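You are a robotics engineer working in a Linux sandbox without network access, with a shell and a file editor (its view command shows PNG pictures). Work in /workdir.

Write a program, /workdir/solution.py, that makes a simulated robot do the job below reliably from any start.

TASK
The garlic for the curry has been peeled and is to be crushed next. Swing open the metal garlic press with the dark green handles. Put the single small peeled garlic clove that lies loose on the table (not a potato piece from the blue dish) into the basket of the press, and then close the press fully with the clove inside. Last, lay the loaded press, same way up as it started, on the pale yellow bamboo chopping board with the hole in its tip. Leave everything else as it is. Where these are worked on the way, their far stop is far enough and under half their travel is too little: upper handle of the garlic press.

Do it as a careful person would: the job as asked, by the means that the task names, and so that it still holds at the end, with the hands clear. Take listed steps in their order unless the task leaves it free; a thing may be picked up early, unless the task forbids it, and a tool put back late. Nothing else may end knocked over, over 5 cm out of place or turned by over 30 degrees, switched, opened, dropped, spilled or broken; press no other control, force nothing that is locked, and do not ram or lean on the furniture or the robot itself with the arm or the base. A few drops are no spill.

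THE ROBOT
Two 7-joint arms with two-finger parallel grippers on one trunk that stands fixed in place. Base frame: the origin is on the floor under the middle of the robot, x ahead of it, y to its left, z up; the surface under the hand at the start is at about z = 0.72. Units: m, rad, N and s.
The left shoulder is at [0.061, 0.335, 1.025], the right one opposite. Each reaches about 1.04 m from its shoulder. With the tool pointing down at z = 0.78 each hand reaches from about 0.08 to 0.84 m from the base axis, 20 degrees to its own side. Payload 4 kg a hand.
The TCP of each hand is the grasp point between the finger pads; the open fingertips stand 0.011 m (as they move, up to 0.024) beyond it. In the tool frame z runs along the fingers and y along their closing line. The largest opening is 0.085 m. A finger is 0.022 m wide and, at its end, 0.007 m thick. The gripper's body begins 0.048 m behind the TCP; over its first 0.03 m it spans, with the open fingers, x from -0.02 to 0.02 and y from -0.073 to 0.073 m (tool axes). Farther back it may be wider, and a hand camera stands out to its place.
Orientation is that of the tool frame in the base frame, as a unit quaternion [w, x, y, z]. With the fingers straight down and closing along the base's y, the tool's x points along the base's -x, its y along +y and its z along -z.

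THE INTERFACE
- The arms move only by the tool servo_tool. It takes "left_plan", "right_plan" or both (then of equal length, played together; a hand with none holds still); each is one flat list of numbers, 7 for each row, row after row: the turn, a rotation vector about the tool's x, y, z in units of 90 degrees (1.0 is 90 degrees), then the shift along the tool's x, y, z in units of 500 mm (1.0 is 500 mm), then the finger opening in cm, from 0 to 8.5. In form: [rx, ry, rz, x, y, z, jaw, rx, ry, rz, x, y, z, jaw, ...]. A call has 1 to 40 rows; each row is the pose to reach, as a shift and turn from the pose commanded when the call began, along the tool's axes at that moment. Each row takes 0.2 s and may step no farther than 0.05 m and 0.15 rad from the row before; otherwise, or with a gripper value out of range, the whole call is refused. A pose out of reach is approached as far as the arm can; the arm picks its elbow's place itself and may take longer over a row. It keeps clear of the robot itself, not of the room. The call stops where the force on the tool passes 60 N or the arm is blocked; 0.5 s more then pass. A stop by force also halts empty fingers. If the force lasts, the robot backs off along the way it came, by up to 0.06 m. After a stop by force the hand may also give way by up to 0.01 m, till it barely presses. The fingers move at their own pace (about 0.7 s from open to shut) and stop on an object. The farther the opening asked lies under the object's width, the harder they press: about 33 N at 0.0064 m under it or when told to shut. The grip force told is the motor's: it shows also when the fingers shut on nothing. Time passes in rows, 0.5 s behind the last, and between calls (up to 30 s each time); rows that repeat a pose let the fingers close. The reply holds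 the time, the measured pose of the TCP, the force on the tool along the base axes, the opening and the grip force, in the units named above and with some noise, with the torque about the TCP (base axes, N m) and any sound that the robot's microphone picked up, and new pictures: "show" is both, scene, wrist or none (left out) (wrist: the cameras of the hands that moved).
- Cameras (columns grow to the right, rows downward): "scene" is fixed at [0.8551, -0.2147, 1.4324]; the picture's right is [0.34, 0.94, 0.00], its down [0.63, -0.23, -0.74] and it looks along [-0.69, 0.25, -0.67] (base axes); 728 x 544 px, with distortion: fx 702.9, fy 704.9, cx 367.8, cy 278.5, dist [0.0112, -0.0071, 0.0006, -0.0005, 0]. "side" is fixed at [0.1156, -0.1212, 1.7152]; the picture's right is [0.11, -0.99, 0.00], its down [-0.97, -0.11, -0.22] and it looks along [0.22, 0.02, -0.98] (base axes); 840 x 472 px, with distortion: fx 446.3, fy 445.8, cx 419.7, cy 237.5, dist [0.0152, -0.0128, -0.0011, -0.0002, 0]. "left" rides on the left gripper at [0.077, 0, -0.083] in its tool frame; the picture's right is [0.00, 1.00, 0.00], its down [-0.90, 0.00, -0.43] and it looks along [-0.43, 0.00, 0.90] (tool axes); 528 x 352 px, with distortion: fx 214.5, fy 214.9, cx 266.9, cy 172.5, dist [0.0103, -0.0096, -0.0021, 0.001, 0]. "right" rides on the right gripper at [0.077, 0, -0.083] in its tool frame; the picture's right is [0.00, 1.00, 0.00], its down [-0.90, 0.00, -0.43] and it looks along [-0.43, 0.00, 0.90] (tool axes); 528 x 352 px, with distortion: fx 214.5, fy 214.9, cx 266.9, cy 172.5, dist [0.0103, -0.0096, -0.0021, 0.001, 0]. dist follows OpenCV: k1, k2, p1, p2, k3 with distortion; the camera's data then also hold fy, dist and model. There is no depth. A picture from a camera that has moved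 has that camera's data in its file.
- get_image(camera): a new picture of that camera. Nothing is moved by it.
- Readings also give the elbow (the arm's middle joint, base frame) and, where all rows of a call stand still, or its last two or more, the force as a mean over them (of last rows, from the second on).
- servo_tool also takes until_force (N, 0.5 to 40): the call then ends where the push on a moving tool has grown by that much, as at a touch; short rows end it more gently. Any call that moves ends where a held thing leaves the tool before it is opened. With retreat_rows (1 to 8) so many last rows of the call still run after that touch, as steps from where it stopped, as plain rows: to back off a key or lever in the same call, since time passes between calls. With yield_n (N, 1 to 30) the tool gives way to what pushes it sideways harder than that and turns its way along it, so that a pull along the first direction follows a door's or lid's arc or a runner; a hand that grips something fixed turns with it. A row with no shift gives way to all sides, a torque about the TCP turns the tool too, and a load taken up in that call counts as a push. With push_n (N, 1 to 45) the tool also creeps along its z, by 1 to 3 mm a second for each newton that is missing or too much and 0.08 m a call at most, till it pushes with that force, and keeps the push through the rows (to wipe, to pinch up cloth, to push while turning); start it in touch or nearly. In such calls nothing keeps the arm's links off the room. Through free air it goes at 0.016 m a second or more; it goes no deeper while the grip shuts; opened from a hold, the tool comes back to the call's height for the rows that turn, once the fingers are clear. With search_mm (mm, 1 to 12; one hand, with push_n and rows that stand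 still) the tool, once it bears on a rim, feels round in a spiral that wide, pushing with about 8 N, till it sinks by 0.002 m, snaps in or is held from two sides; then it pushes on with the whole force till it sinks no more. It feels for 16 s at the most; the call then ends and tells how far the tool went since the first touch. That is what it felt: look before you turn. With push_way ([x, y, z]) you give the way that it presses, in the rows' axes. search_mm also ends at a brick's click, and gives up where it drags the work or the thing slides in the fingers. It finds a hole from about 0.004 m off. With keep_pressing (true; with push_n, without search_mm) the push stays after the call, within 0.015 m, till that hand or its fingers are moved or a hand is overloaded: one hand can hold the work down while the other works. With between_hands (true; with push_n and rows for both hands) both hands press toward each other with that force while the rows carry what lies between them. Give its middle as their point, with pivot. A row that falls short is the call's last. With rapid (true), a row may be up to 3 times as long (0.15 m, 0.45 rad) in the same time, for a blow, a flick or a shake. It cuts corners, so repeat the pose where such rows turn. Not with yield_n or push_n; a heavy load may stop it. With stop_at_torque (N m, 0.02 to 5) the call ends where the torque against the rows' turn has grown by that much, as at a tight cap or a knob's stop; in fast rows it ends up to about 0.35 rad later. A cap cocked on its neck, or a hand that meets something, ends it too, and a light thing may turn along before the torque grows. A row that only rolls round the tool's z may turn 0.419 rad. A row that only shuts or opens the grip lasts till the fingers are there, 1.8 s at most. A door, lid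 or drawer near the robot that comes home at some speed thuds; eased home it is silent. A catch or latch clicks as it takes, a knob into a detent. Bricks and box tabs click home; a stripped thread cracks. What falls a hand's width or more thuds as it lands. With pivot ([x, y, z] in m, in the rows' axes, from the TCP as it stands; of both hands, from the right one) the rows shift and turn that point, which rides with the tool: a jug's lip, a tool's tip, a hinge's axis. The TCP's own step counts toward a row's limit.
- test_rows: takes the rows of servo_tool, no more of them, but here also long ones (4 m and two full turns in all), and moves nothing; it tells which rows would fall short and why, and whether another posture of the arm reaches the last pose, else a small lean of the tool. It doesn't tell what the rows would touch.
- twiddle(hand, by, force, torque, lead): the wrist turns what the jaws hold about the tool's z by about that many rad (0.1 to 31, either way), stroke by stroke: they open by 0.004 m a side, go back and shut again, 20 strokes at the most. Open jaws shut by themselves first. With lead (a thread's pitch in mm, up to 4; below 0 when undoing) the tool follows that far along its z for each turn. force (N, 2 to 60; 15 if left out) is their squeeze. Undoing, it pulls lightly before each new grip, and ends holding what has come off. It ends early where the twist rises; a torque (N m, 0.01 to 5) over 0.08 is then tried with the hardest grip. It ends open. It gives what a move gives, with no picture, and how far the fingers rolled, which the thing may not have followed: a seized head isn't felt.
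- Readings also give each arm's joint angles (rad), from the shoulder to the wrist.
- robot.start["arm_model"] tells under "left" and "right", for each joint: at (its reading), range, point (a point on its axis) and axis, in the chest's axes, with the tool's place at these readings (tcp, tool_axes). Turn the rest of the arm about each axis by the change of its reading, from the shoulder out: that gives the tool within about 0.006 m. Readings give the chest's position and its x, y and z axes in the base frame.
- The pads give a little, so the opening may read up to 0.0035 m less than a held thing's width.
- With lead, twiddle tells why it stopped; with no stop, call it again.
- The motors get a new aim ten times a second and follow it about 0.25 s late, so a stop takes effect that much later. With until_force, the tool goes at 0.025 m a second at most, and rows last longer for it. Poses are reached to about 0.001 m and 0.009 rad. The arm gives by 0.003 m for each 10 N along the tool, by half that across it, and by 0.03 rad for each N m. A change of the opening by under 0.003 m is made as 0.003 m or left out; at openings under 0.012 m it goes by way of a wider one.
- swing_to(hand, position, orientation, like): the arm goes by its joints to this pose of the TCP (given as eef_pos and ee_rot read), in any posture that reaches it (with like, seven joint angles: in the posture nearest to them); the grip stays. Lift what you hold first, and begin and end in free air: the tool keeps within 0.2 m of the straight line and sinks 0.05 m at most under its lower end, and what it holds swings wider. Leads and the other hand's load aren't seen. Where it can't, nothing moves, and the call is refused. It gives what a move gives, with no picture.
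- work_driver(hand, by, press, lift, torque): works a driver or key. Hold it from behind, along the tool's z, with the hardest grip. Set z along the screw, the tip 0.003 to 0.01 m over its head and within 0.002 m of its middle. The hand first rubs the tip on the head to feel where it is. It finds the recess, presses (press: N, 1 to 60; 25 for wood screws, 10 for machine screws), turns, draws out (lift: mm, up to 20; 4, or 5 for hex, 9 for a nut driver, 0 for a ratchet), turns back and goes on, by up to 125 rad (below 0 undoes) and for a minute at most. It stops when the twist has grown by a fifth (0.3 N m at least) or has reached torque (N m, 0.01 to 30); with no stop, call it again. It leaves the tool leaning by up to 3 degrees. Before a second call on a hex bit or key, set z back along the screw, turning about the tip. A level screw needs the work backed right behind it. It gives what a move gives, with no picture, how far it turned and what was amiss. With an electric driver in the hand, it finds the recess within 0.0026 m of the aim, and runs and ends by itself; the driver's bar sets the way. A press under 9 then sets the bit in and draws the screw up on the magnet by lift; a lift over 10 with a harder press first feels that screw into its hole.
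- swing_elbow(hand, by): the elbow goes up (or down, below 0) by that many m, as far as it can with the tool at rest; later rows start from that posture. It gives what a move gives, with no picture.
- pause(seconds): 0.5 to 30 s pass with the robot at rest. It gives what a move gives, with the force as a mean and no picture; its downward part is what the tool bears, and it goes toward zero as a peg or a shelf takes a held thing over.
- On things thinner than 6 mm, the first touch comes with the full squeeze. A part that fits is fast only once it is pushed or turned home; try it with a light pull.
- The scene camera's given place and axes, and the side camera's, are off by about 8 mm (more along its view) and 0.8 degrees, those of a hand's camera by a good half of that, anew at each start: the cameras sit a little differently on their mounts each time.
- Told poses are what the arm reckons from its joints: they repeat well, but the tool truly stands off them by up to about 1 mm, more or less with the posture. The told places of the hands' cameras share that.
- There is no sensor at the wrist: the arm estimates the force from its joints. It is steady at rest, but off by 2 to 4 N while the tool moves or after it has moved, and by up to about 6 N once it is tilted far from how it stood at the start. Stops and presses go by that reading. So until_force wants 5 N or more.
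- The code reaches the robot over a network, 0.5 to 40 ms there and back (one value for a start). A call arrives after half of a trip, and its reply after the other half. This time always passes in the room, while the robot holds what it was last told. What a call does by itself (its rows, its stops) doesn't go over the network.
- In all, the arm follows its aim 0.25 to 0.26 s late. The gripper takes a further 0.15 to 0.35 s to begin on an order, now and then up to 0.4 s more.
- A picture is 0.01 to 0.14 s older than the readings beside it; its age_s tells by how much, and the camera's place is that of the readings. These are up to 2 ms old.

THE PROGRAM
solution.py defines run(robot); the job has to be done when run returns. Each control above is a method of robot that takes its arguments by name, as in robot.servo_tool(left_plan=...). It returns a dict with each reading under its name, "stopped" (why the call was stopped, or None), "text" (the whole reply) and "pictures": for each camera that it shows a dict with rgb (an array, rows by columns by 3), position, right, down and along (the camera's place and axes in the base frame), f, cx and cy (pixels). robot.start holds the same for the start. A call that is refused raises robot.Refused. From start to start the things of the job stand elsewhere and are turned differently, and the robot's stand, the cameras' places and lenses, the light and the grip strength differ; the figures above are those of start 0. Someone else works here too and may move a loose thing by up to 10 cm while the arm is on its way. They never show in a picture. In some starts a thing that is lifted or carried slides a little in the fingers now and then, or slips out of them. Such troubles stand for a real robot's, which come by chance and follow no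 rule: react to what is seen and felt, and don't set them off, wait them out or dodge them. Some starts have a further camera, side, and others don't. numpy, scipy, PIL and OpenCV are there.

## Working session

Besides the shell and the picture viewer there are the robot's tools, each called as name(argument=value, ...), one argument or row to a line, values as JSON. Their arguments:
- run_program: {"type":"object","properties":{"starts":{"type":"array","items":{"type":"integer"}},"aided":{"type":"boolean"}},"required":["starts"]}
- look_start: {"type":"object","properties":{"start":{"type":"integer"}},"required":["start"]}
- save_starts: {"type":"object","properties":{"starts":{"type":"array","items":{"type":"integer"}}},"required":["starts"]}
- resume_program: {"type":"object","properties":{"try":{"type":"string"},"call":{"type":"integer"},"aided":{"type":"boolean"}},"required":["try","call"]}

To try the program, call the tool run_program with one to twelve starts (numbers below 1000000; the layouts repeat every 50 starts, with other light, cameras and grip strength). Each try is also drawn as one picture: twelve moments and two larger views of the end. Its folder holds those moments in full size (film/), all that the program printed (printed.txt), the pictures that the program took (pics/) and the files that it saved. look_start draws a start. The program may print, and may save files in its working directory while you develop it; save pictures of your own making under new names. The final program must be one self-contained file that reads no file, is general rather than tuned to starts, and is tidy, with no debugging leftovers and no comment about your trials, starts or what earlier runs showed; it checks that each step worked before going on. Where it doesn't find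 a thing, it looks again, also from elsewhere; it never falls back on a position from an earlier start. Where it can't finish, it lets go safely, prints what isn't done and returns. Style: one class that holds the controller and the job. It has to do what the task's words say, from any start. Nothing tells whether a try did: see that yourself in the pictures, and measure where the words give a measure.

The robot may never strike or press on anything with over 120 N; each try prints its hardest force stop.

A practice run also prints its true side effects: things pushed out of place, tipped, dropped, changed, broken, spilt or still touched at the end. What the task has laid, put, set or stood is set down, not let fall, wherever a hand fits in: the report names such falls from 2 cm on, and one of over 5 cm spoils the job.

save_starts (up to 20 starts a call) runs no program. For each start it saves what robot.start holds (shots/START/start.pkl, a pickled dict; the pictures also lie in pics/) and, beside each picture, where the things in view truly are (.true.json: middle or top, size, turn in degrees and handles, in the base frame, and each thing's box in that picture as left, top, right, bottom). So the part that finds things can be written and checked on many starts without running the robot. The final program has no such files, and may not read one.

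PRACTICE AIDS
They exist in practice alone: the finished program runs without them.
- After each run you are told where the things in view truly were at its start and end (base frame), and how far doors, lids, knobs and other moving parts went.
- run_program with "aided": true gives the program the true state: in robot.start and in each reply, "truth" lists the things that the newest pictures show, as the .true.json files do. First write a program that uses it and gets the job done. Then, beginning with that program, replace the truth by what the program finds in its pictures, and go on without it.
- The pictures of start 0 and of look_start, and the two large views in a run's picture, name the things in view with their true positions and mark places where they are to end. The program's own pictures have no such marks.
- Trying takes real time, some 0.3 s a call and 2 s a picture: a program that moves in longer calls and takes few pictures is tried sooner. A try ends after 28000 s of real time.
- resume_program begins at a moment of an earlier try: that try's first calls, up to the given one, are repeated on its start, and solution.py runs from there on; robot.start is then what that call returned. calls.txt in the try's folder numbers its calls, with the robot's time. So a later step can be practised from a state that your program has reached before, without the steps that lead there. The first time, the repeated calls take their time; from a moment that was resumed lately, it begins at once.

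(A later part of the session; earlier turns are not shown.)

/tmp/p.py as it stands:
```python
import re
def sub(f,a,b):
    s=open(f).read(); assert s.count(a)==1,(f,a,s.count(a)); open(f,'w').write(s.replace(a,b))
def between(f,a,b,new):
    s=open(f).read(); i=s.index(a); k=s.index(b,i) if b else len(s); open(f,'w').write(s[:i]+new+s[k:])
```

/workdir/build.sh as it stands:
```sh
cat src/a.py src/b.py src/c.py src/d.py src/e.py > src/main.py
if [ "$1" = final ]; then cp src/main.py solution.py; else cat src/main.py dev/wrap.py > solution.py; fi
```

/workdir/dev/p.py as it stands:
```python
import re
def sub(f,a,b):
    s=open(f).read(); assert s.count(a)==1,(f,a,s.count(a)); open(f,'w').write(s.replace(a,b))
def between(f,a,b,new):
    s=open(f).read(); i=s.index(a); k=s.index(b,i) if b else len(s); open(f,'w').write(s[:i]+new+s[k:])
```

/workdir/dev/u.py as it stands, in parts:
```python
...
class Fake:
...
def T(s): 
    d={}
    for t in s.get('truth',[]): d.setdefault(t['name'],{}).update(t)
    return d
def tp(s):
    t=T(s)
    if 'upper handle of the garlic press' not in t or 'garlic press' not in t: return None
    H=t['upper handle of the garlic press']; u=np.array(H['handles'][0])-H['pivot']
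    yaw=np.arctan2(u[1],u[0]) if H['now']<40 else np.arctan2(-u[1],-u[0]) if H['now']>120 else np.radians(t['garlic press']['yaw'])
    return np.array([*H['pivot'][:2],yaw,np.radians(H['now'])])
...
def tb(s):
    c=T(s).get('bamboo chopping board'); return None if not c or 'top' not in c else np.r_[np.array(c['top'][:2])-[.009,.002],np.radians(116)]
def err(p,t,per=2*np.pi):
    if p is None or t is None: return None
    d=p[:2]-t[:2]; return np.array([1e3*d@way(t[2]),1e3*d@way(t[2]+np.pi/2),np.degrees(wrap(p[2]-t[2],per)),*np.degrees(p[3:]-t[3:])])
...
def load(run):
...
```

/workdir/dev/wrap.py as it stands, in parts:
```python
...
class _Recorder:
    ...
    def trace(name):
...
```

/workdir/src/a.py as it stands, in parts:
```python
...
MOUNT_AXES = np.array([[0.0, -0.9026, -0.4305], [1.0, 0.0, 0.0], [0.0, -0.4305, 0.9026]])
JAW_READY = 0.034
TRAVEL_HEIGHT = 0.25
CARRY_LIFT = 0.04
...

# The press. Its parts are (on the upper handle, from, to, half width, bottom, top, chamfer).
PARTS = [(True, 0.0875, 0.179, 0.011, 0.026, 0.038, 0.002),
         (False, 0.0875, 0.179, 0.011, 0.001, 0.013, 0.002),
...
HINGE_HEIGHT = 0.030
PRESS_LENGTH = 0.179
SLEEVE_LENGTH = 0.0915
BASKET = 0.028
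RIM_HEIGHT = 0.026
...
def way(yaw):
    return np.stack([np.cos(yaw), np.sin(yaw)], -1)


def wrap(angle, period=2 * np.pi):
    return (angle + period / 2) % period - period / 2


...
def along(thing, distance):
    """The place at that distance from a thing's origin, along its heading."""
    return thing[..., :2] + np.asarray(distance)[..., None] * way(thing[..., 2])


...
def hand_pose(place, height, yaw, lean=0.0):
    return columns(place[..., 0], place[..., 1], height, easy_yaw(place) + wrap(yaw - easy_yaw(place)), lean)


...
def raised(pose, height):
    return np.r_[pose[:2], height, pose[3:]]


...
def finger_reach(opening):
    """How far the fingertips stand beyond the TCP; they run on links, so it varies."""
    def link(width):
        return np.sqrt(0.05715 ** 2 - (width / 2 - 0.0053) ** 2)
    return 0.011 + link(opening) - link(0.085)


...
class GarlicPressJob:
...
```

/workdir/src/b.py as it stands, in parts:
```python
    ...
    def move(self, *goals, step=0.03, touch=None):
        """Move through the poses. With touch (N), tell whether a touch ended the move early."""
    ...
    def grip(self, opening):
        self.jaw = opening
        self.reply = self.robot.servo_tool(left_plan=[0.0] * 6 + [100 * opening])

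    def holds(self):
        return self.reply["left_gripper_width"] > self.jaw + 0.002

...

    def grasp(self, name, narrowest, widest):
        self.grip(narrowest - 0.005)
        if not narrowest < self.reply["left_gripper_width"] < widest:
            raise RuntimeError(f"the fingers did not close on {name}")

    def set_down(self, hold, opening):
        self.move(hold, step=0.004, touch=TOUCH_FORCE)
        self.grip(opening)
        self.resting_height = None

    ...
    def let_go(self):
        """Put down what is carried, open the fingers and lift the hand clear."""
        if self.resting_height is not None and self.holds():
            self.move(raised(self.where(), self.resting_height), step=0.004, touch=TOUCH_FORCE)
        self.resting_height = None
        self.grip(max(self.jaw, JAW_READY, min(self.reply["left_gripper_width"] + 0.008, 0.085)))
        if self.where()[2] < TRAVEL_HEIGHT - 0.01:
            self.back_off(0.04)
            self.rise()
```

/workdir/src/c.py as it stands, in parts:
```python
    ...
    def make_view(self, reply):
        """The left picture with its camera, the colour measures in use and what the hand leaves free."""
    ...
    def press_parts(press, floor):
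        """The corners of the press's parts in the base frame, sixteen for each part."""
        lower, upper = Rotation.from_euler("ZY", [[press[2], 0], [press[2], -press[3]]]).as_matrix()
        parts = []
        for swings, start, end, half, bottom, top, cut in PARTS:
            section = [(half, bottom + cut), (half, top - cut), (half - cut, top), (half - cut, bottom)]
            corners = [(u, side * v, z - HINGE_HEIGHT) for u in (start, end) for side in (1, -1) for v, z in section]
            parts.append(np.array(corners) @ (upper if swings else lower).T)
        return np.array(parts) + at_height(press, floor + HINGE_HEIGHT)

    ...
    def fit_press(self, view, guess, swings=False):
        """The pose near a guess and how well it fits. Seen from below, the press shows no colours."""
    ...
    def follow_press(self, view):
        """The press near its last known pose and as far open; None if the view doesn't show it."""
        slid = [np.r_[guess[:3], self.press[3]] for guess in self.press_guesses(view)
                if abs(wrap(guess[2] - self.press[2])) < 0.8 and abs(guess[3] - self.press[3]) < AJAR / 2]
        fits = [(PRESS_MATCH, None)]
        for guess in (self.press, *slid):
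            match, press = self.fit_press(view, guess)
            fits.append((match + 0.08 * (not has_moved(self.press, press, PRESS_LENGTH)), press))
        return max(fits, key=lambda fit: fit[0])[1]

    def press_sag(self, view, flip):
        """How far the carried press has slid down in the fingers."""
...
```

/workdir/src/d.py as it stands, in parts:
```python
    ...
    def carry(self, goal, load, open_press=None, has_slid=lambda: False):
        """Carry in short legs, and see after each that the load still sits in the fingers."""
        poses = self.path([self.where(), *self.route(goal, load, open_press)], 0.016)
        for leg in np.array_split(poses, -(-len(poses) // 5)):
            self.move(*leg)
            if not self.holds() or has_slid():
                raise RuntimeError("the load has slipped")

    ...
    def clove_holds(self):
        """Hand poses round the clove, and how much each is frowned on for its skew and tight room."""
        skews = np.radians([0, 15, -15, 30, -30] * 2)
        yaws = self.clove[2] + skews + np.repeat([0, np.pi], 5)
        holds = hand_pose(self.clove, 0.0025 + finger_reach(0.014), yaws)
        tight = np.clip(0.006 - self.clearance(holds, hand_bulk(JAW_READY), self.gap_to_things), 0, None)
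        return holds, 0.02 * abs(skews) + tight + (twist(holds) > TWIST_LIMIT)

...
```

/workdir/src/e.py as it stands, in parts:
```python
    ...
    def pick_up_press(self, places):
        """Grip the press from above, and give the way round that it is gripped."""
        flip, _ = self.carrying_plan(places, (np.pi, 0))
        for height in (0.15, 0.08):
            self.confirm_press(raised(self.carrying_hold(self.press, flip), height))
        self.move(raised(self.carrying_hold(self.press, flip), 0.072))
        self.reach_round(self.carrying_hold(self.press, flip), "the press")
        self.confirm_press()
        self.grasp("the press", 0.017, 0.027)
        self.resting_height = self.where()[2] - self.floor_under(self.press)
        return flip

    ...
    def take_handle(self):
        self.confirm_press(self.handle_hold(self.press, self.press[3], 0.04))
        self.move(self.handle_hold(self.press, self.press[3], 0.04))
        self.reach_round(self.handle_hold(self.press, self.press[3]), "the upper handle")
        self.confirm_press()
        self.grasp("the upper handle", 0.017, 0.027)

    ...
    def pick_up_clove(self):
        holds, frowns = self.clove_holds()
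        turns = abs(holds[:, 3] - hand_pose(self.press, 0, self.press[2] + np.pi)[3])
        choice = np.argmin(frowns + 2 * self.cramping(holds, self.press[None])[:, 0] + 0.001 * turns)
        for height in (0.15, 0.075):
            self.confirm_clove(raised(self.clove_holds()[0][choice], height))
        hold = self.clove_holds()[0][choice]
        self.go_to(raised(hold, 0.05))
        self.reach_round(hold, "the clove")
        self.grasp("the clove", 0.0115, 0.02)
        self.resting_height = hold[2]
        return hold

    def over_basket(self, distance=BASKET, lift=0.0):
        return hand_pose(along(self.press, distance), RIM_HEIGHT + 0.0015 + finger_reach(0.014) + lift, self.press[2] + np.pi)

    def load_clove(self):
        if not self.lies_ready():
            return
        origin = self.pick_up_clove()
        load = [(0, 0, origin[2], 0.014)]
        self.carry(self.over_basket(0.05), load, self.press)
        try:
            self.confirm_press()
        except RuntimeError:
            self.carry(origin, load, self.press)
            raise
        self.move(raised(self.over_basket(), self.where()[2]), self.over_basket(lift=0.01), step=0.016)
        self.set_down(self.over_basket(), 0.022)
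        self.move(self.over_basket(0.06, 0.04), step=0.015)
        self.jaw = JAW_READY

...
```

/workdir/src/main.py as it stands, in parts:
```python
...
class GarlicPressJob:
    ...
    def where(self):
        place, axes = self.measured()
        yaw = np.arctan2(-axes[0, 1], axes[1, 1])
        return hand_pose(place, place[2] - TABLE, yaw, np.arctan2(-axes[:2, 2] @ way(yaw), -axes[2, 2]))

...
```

View /tmp/t.png

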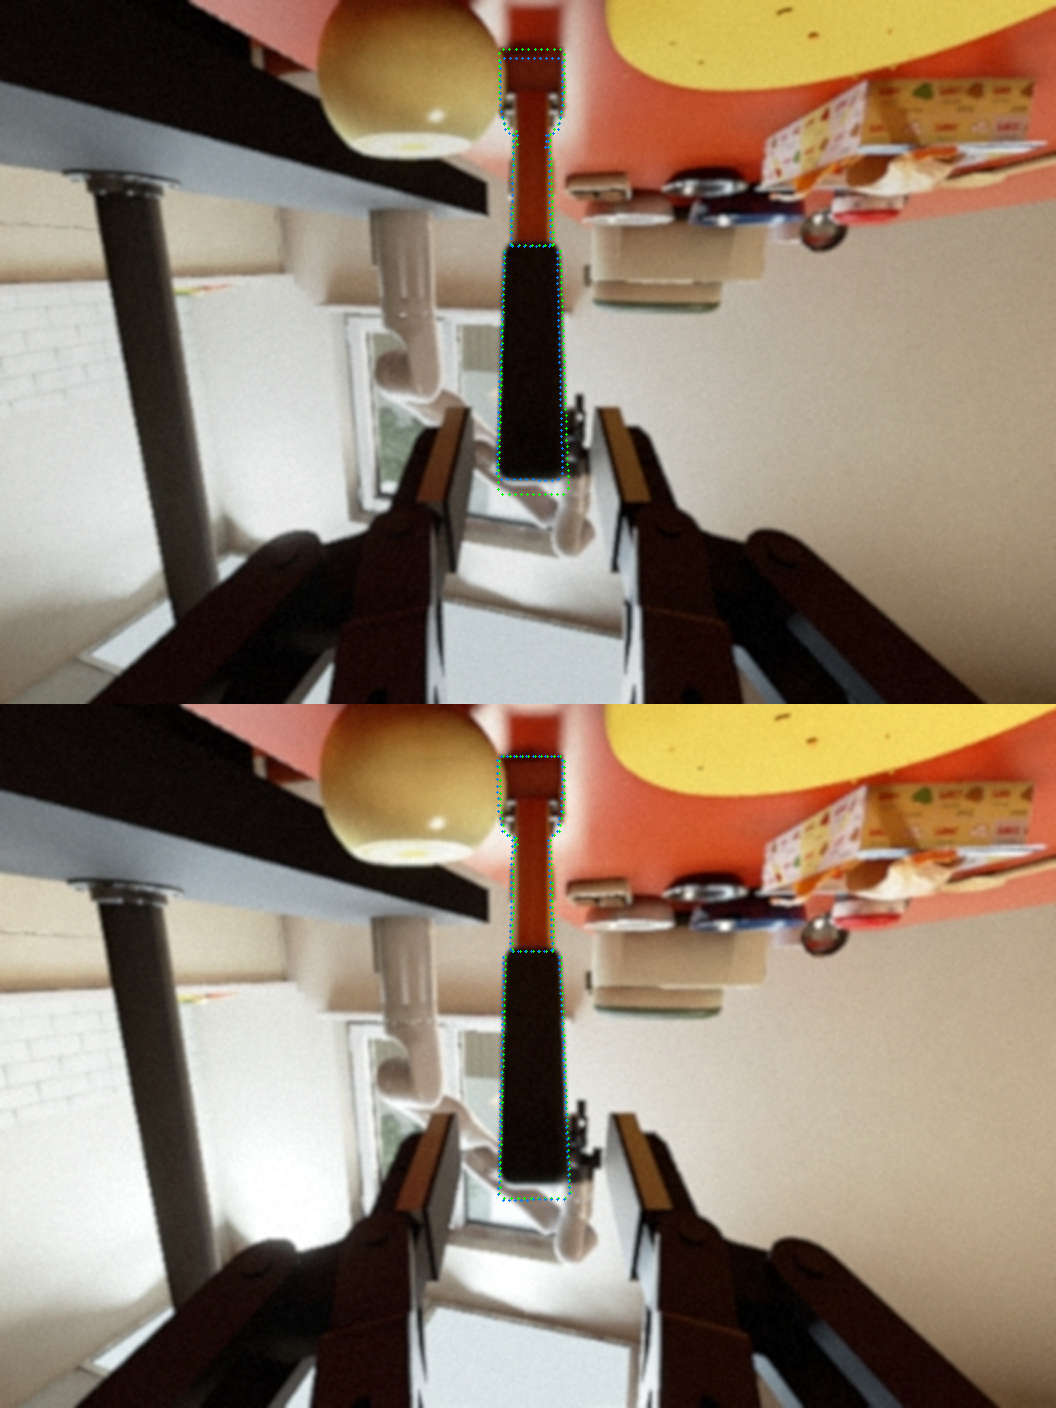

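```bash
cd /workdir; cat > /tmp/e2.py <<'E'
exec(open('dev/p.py').read())
sub('src/a.py',"# The press. Its parts are (on the upper handle, from, to, half width, bottom, top, chamfer).","# The press. Its parts are (on the upper handle, from, to, half width, bottom, top, chamfer).")
sub('src/c.py','''            section = [(half, bottom + cut), (half, top - cut), (half - cut, top), (half - cut, bottom)]
            corners = [(u, side * v, z - HINGE_HEIGHT) for u in (start, end) for side in (1, -1) for v, z in section]
''','''            section = [(half, bottom + cut), (half, top - cut), (half - cut, top), (half - cut, bottom)]
            corners = [(u - (u > 0.17) * (v < half) * SETB + (u==start and u>0.08) * (v < half) * SETA, side * v, z - HINGE_HEIGHT) for u in (start, end) for side in (1, -1) for v, z in section]
''')
E
python3 /tmp/e2.py; bash build.sh; cat > /tmp/q2.py <<'E'
exec(open('dev/u.py').read())
data=[]
for run in ['runs/031_start0','runs/031_start2','runs/031_start8','runs/031_start11','runs/028_start0']:
    D=pickle.load(open(run+'/log.pkl','rb')); L=D['log']; j=GarlicPressJob(Fake(L[0])); j.mount=D['mount']; j.board=tb(L[0]); cnt=Counter()
    for n,s in enumerate(L):
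        if s.get('call')!='get_image' or tp(s) is None: continue
        t=tp(s); j.reply=s; h=j.where()
        if T(s)['garlic press']['centre'][2]>0.7505 or np.linalg.norm(h[:2]-along(t,.05))>.25: continue
        rel=np.degrees(wrap(h[3]-t[2])); key=(int(round(np.degrees(h[4])/25)*25),int(round(rel/90))%4*90,'open' if t[3]>2 else 'shut' if t[3]<.05 else 'ajar','hi' if h[2]>.2 else 'lo')
        if abs(wrap(rel,90))>15 or cnt[key]>2: continue
        cnt[key]+=1; data.append((key,j,j.make_view(s),t))
keys=sorted({d[0] for d in data}); print(keys)
def ev(tag):
    R={}
    for k,j,v,t in data:
        m,p=j.fit_press(v,t); R.setdefault(k,[]).append([err(p,t)[0],m])
    print(tag,' '.join('%4.1f/%3.1f/%.2f'%(np.mean(R[k],0)[0],np.std(R[k],0)[0],np.mean(R[k],0)[1]) for k in keys))
P0=list(PARTS)
for L_,SETB,SETA,S0 in [(.179,0,0,.0875),(.179,.003,0,.0875),(.178,.003,0,.0875),(.179,.005,0,.0875),(.177,.003,0,.0875),(.178,.004,0,.086),(.178,.004,0.002,.086),(.176,0,0,.0875)]:
    PARTS=[tuple(L_ if x==.179 else S0 if x==.0875 else x for x in p) for p in P0]; ev((L_,SETB,SETA,S0))
E
python3 /tmp/q2.py
```

```text
[(-75, 0, 'open', 'lo'), (0, 0, 'shut', 'hi'), (0, 90, 'open', 'lo'), (0, 90, 'shut', 'hi'), (0, 180, 'ajar', 'hi'), (0, 180, 'ajar', 'lo'), (0, 180, 'open', 'lo'), (0, 180, 'shut', 'lo'), (0, 270, 'ajar', 'hi'), (0, 270, 'open', 'hi'), (0, 270, 'shut', 'hi'), (50, 0, 'shut', 'lo')]
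(0.179, 0, 0, 0.0875)  0.1/4.0/0.49 -0.7/0.0/0.48  0.0/0.0/0.00 -1.3/1.5/0.56 -1.1/0.0/0.64 -2.6/0.9/0.68  0.5/0.5/0.49 -0.2/0.7/0.54 -2.4/1.3/0.69 -1.9/0.6/0.65 -0.5/1.0/0.55 -2.9/0.4/0.55
(0.179, 0.003, 0, 0.0875)  1.1/4.0/0.50  0.8/0.0/0.48  0.0/0.0/0.00 -0.7/1.0/0.56 -1.6/0.0/0.67 -1.8/0.5/0.70  0.5/0.5/0.49 -0.1/0.6/0.54 -2.4/1.1/0.70 -1.9/0.5/0.66 -0.8/0.9/0.56 -2.8/0.4/0.55
(0.178, 0.003, 0, 0.0875)  4.3/3.1/0.50  1.5/0.1/0.48  0.0/0.0/0.00  0.1/1.0/0.56 -0.5/0.0/0.65 -0.9/0.5/0.70  0.5/0.5/0.49  0.8/0.6/0.55 -1.6/0.7/0.70 -1.6/0.4/0.66 -0.5/0.6/0.57 -1.8/0.4/0.55
(0.179, 0.005, 0, 0.0875)  1.1/4.0/0.50  0.8/0.0/0.48  0.0/0.0/0.00 -0.7/1.0/0.56 -1.6/0.0/0.67 -1.8/0.5/0.70  0.5/0.5/0.49 -0.1/0.6/0.53 -2.4/1.1/0.70 -1.9/0.5/0.66 -0.8/0.9/0.56 -2.8/0.4/0.55
(0.177, 0.003, 0, 0.0875)  2.9/2.7/0.51  2.1/0.1/0.48  0.0/0.0/0.00  0.9/0.8/0.56  0.5/0.0/0.63 -0.1/0.5/0.69  0.5/0.5/0.49  1.8/0.6/0.54 -1.0/0.6/0.71 -0.7/0.4/0.69  0.1/0.6/0.57 -0.9/0.5/0.55
(0.178, 0.004, 0, 0.086)  4.6/3.2/0.53  1.5/0.1/0.48  0.0/0.0/0.00  0.1/1.0/0.56 -0.5/0.0/0.67 -0.9/0.5/0.70  2.0/0.5/0.49  0.8/0.6/0.54 -1.7/0.8/0.69  0.7/1.8/0.65 -0.5/0.8/0.56 -1.8/0.5/0.55
(0.178, 0.004, 0.002, 0.086)  4.3/3.1/0.50  1.6/0.1/0.48  0.0/0.0/0.00  0.2/1.1/0.56 -0.5/0.0/0.67 -0.9/0.5/0.70  1.6/0.5/0.50  0.8/0.6/0.54 -1.6/0.8/0.69 -0.3/1.8/0.65 -0.3/0.8/0.57 -1.8/0.5/0.55
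(0.176, 0, 0, 0.0875)  1.5/2.4/0.52  1.9/0.1/0.47  0.0/0.0/0.00  1.1/1.2/0.56  1.8/0.0/0.62 -0.3/1.2/0.66  0.5/0.5/0.49  2.6/0.7/0.53 -0.6/0.5/0.71 -0.6/0.4/0.70  0.4/0.7/0.56 -0.2/0.5/0.54
```

```bash
cd /workdir; sed -i 's/^for L_,SETB,SETA,S0 in .*/for L_,SETB,SETA,S0 in [(.177,0,0,.0875),(.177,0,0,.089),(.176,0,0,.089),(.177,.002,0,.089),(.178,.003,0,.089),(.178,.003,0,.090),(.177,.002,0,.088)]:/' /tmp/q2.py; cat >> /tmp/q2.py <<'E'
    print('     ',[round(err(j.fit_press(v,t+[0.001,0.001,0,0])[1],t)[0],1) for k,j,v,t in data if k[0]==-75])
E
python3 /tmp/q2.py
```

```text
[(-75, 0, 'open', 'lo'), (0, 0, 'shut', 'hi'), (0, 90, 'open', 'lo'), (0, 90, 'shut', 'hi'), (0, 180, 'ajar', 'hi'), (0, 180, 'ajar', 'lo'), (0, 180, 'open', 'lo'), (0, 180, 'shut', 'lo'), (0, 270, 'ajar', 'hi'), (0, 270, 'open', 'hi'), (0, 270, 'shut', 'hi'), (50, 0, 'shut', 'lo')]
(0.177, 0, 0, 0.0875)  3.2/2.8/0.51  1.2/0.0/0.48  0.0/0.0/0.00  0.3/1.3/0.56  0.8/0.0/0.63 -1.1/1.1/0.67  0.5/0.5/0.49  1.7/0.7/0.54 -1.1/0.7/0.70 -1.0/0.8/0.67 -0.2/0.7/0.56 -1.1/0.5/0.55
      [np.float64(4.7), np.float64(1.7), np.float64(5.5), np.float64(5.8), np.float64(5.7), np.float64(-2.3), np.float64(1.7)]
(0.177, 0, 0, 0.089)  3.2/2.8/0.49  1.2/0.1/0.47  0.0/0.0/0.00  0.1/1.1/0.56  0.8/0.0/0.62 -1.1/1.1/0.66 -1.0/0.5/0.48  1.7/0.7/0.53 -1.5/0.7/0.70 -0.1/0.3/0.68 -0.5/0.7/0.56 -1.1/0.5/0.53
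      [np.float64(4.7), np.float64(1.7), np.float64(5.5), np.float64(5.8), np.float64(5.7), np.float64(-2.4), np.float64(1.7)]
(0.176, 0, 0, 0.089)  1.5/2.4/0.50  1.9/0.1/0.47  0.0/0.0/0.00  1.0/1.1/0.56  1.8/0.0/0.62 -0.3/1.2/0.66 -1.0/0.5/0.48  2.6/0.7/0.52 -0.8/0.6/0.70 -0.4/0.4/0.69  0.3/0.8/0.56 -0.1/0.5/0.52
      [np.float64(2.8), np.float64(0.1), np.float64(3.5), np.float64(3.7), np.float64(3.6), np.float64(-3.2), np.float64(0.1)]
(0.177, 0.002, 0, 0.089)  2.9/2.7/0.50  2.1/0.1/0.47  0.0/0.0/0.00  0.7/0.7/0.56  0.5/0.0/0.63 -0.1/0.5/0.67 -1.0/0.5/0.48  1.8/0.6/0.53 -1.2/0.7/0.71 -0.1/0.3/0.68 -0.1/0.7/0.56 -0.9/0.4/0.52
      [np.float64(4.4), np.float64(1.5), np.float64(5.0), np.float64(5.3), np.float64(5.2), np.float64(-2.5), np.float64(1.5)]
(0.178, 0.003, 0, 0.089)  4.1/3.2/0.49  1.5/0.1/0.47  0.0/0.0/0.00 -0.2/0.8/0.56 -0.5/0.0/0.64 -0.9/0.5/0.69 -1.0/0.5/0.48  0.8/0.6/0.54 -2.0/0.7/0.70 -1.1/0.5/0.66 -0.9/0.7/0.57 -1.9/0.5/0.54
      [np.float64(-0.2), np.float64(3.0), np.float64(7.1), np.float64(7.4), np.float64(7.4), np.float64(-1.7), np.float64(-2.7)]
(0.178, 0.003, 0, 0.09)  4.4/3.1/0.49  1.5/0.1/0.47  0.0/0.0/0.00 -0.3/0.7/0.56 -0.5/0.0/0.64 -0.9/0.5/0.68 -2.0/0.5/0.48  0.8/0.6/0.53 -2.1/0.8/0.70  0.9/0.7/0.64 -1.0/0.6/0.57 -1.8/0.4/0.52
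      [np.float64(1.2), np.float64(3.0), np.float64(7.1), np.float64(7.4), np.float64(7.4), np.float64(-1.8), np.float64(-2.7)]
(0.177, 0.002, 0, 0.088)  2.9/2.7/0.50  2.1/0.1/0.47  0.0/0.0/0.00  0.8/0.8/0.57  0.5/0.0/0.63 -0.1/0.5/0.68 -0.0/0.5/0.47  1.8/0.6/0.54 -1.1/0.7/0.71 -0.6/0.3/0.69 -0.0/0.7/0.57 -0.9/0.4/0.54
      [np.float64(4.4), np.float64(1.5), np.float64(5.0), np.float64(5.3), np.float64(5.2), np.float64(-2.5), np.float64(1.5)]
```

```bash
cd /workdir; cat > /tmp/e3.py <<'E'
exec(open('dev/p.py').read())
sub('src/c.py','(u - (u > 0.17) * (v < half) * SETB + (u==start and u>0.08) * (v < half) * SETA, side','(u, side')
s=open('src/a.py').read().replace('0.0875, 0.179,','0.0875, 0.177,').replace('SLEEVE_LENGTH = 0.0915','SLEEVE_LENGTH = 0.09').replace('PRESS_LENGTH = 0.179','PRESS_LENGTH = 0.178'); open('src/a.py','w').write(s)
sub('src/c.py','''            match, press = self.fit_press(view, guess)
            fits.append((match + 0.08''','''            match, press = self.fit_press(view, guess)
            if view.tool[2, 2] > -0.5:
                depth = (press - self.press)[:2] @ way(press[2])
                press[:2] -= np.clip(depth, -0.012, 0.012) * way(press[2])
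            fits.append((match + 0.08''')
sub('src/c.py','''        """The press near its last known pose and as far open; None if the view doesn't show it."""''','''        """The press near its last known pose and as far open; None if the view doesn't show it.

        A level view along the press tells its distance too roughly to correct a small error.
        """''')
between('src/b.py','    def grasp(','    def set_down','''    def grasp(self, name, opening, widest):
        self.grip(opening)
        if not self.holds() or self.reply["left_gripper_width"] > widest:
            raise RuntimeError(f"the fingers did not close on {name}")

''')
sub('src/b.py','''        self.grip(max(self.jaw, JAW_READY, min(self.reply["left_gripper_width"] + 0.008, 0.085)))
''','''        self.grip(np.clip(self.reply["left_gripper_width"] + 0.008 * self.holds(), JAW_READY, 0.085).item())
''')
sub('src/e.py','self.grasp("the press", 0.017, 0.027)','self.grasp("the press", JAW_PRESS, 0.027)')
sub('src/e.py','self.grasp("the upper handle", 0.017, 0.027)','self.grasp("the upper handle", JAW_PRESS, 0.027)')
sub('src/e.py','self.grasp("the clove", 0.0115, 0.02)','self.grasp("the clove", JAW_CLOVE, 0.02)')
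sub('src/a.py','JAW_READY = 0.034\n','JAW_READY, JAW_PRESS, JAW_CLOVE = 0.034, 0.012, 0.0085\n')
sub('src/d.py','0.0025 + finger_reach(0.014)','0.0003 + finger_reach(0.014)')
between('src/e.py','    def over_basket(','    def load_clove','''    def over_basket(self, back=0.0, lift=0.0):
        height = RIM_HEIGHT + 0.0005 + finger_reach(0.014) + lift
        return hand_pose(along(self.press, BASKET + 0.001 + back), height, self.press[2] + np.pi)

''')
sub('src/e.py','self.carry(self.over_basket(0.05), load','self.carry(self.over_basket(0.022), load')
sub('src/e.py','''        self.move(raised(self.over_basket(), self.where()[2]), self.over_basket(lift=0.01), step=0.016)
''','''        self.move(self.over_basket(0.022, 0.006), self.over_basket(lift=0.006), step=0.008)
''')
sub('src/e.py','self.move(self.over_basket(0.06, 0.04), step=0.015)','self.move(self.over_basket(0.005, 0.008), self.over_basket(0.03, 0.04), step=0.015)')
E
python3 /tmp/e3.py; bash build.sh; cat > dev/sum.py <<'E'
# sum.py NNN : one line per try
exec(open('dev/u.py').read())
for run in sorted(glob.glob(f'runs/{sys.argv[1]}_start*'),key=lambda r:int(r.split('start')[1])):
    D=pickle.load(open(run+'/log.pkl','rb')); L=D['log']; out=[]
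    for n,s in enumerate(L):
        if 'basket' in s:
            c=T(s).get('peeled garlic clove'); p=tp(s)
            if s['basket'][2]:
                d=np.array(c['centre'][:2])-p[:2]; out.append(('in',n,[round(1e3*x) for x in (d@way(p[2]),d@way(p[2]+np.pi/2),c['centre'][2]-.72)],round(np.degrees(wrap(np.radians(c['yaw'])-p[2],np.pi))),c['tilt']))
    steps=[l.split()[3][:2] for l in open(run+'/trace.txt') if ' == ' in l and 'take_stock' not in l]
    print(run[5:],' '.join(steps),out)
E
```

```text
(no output)
```

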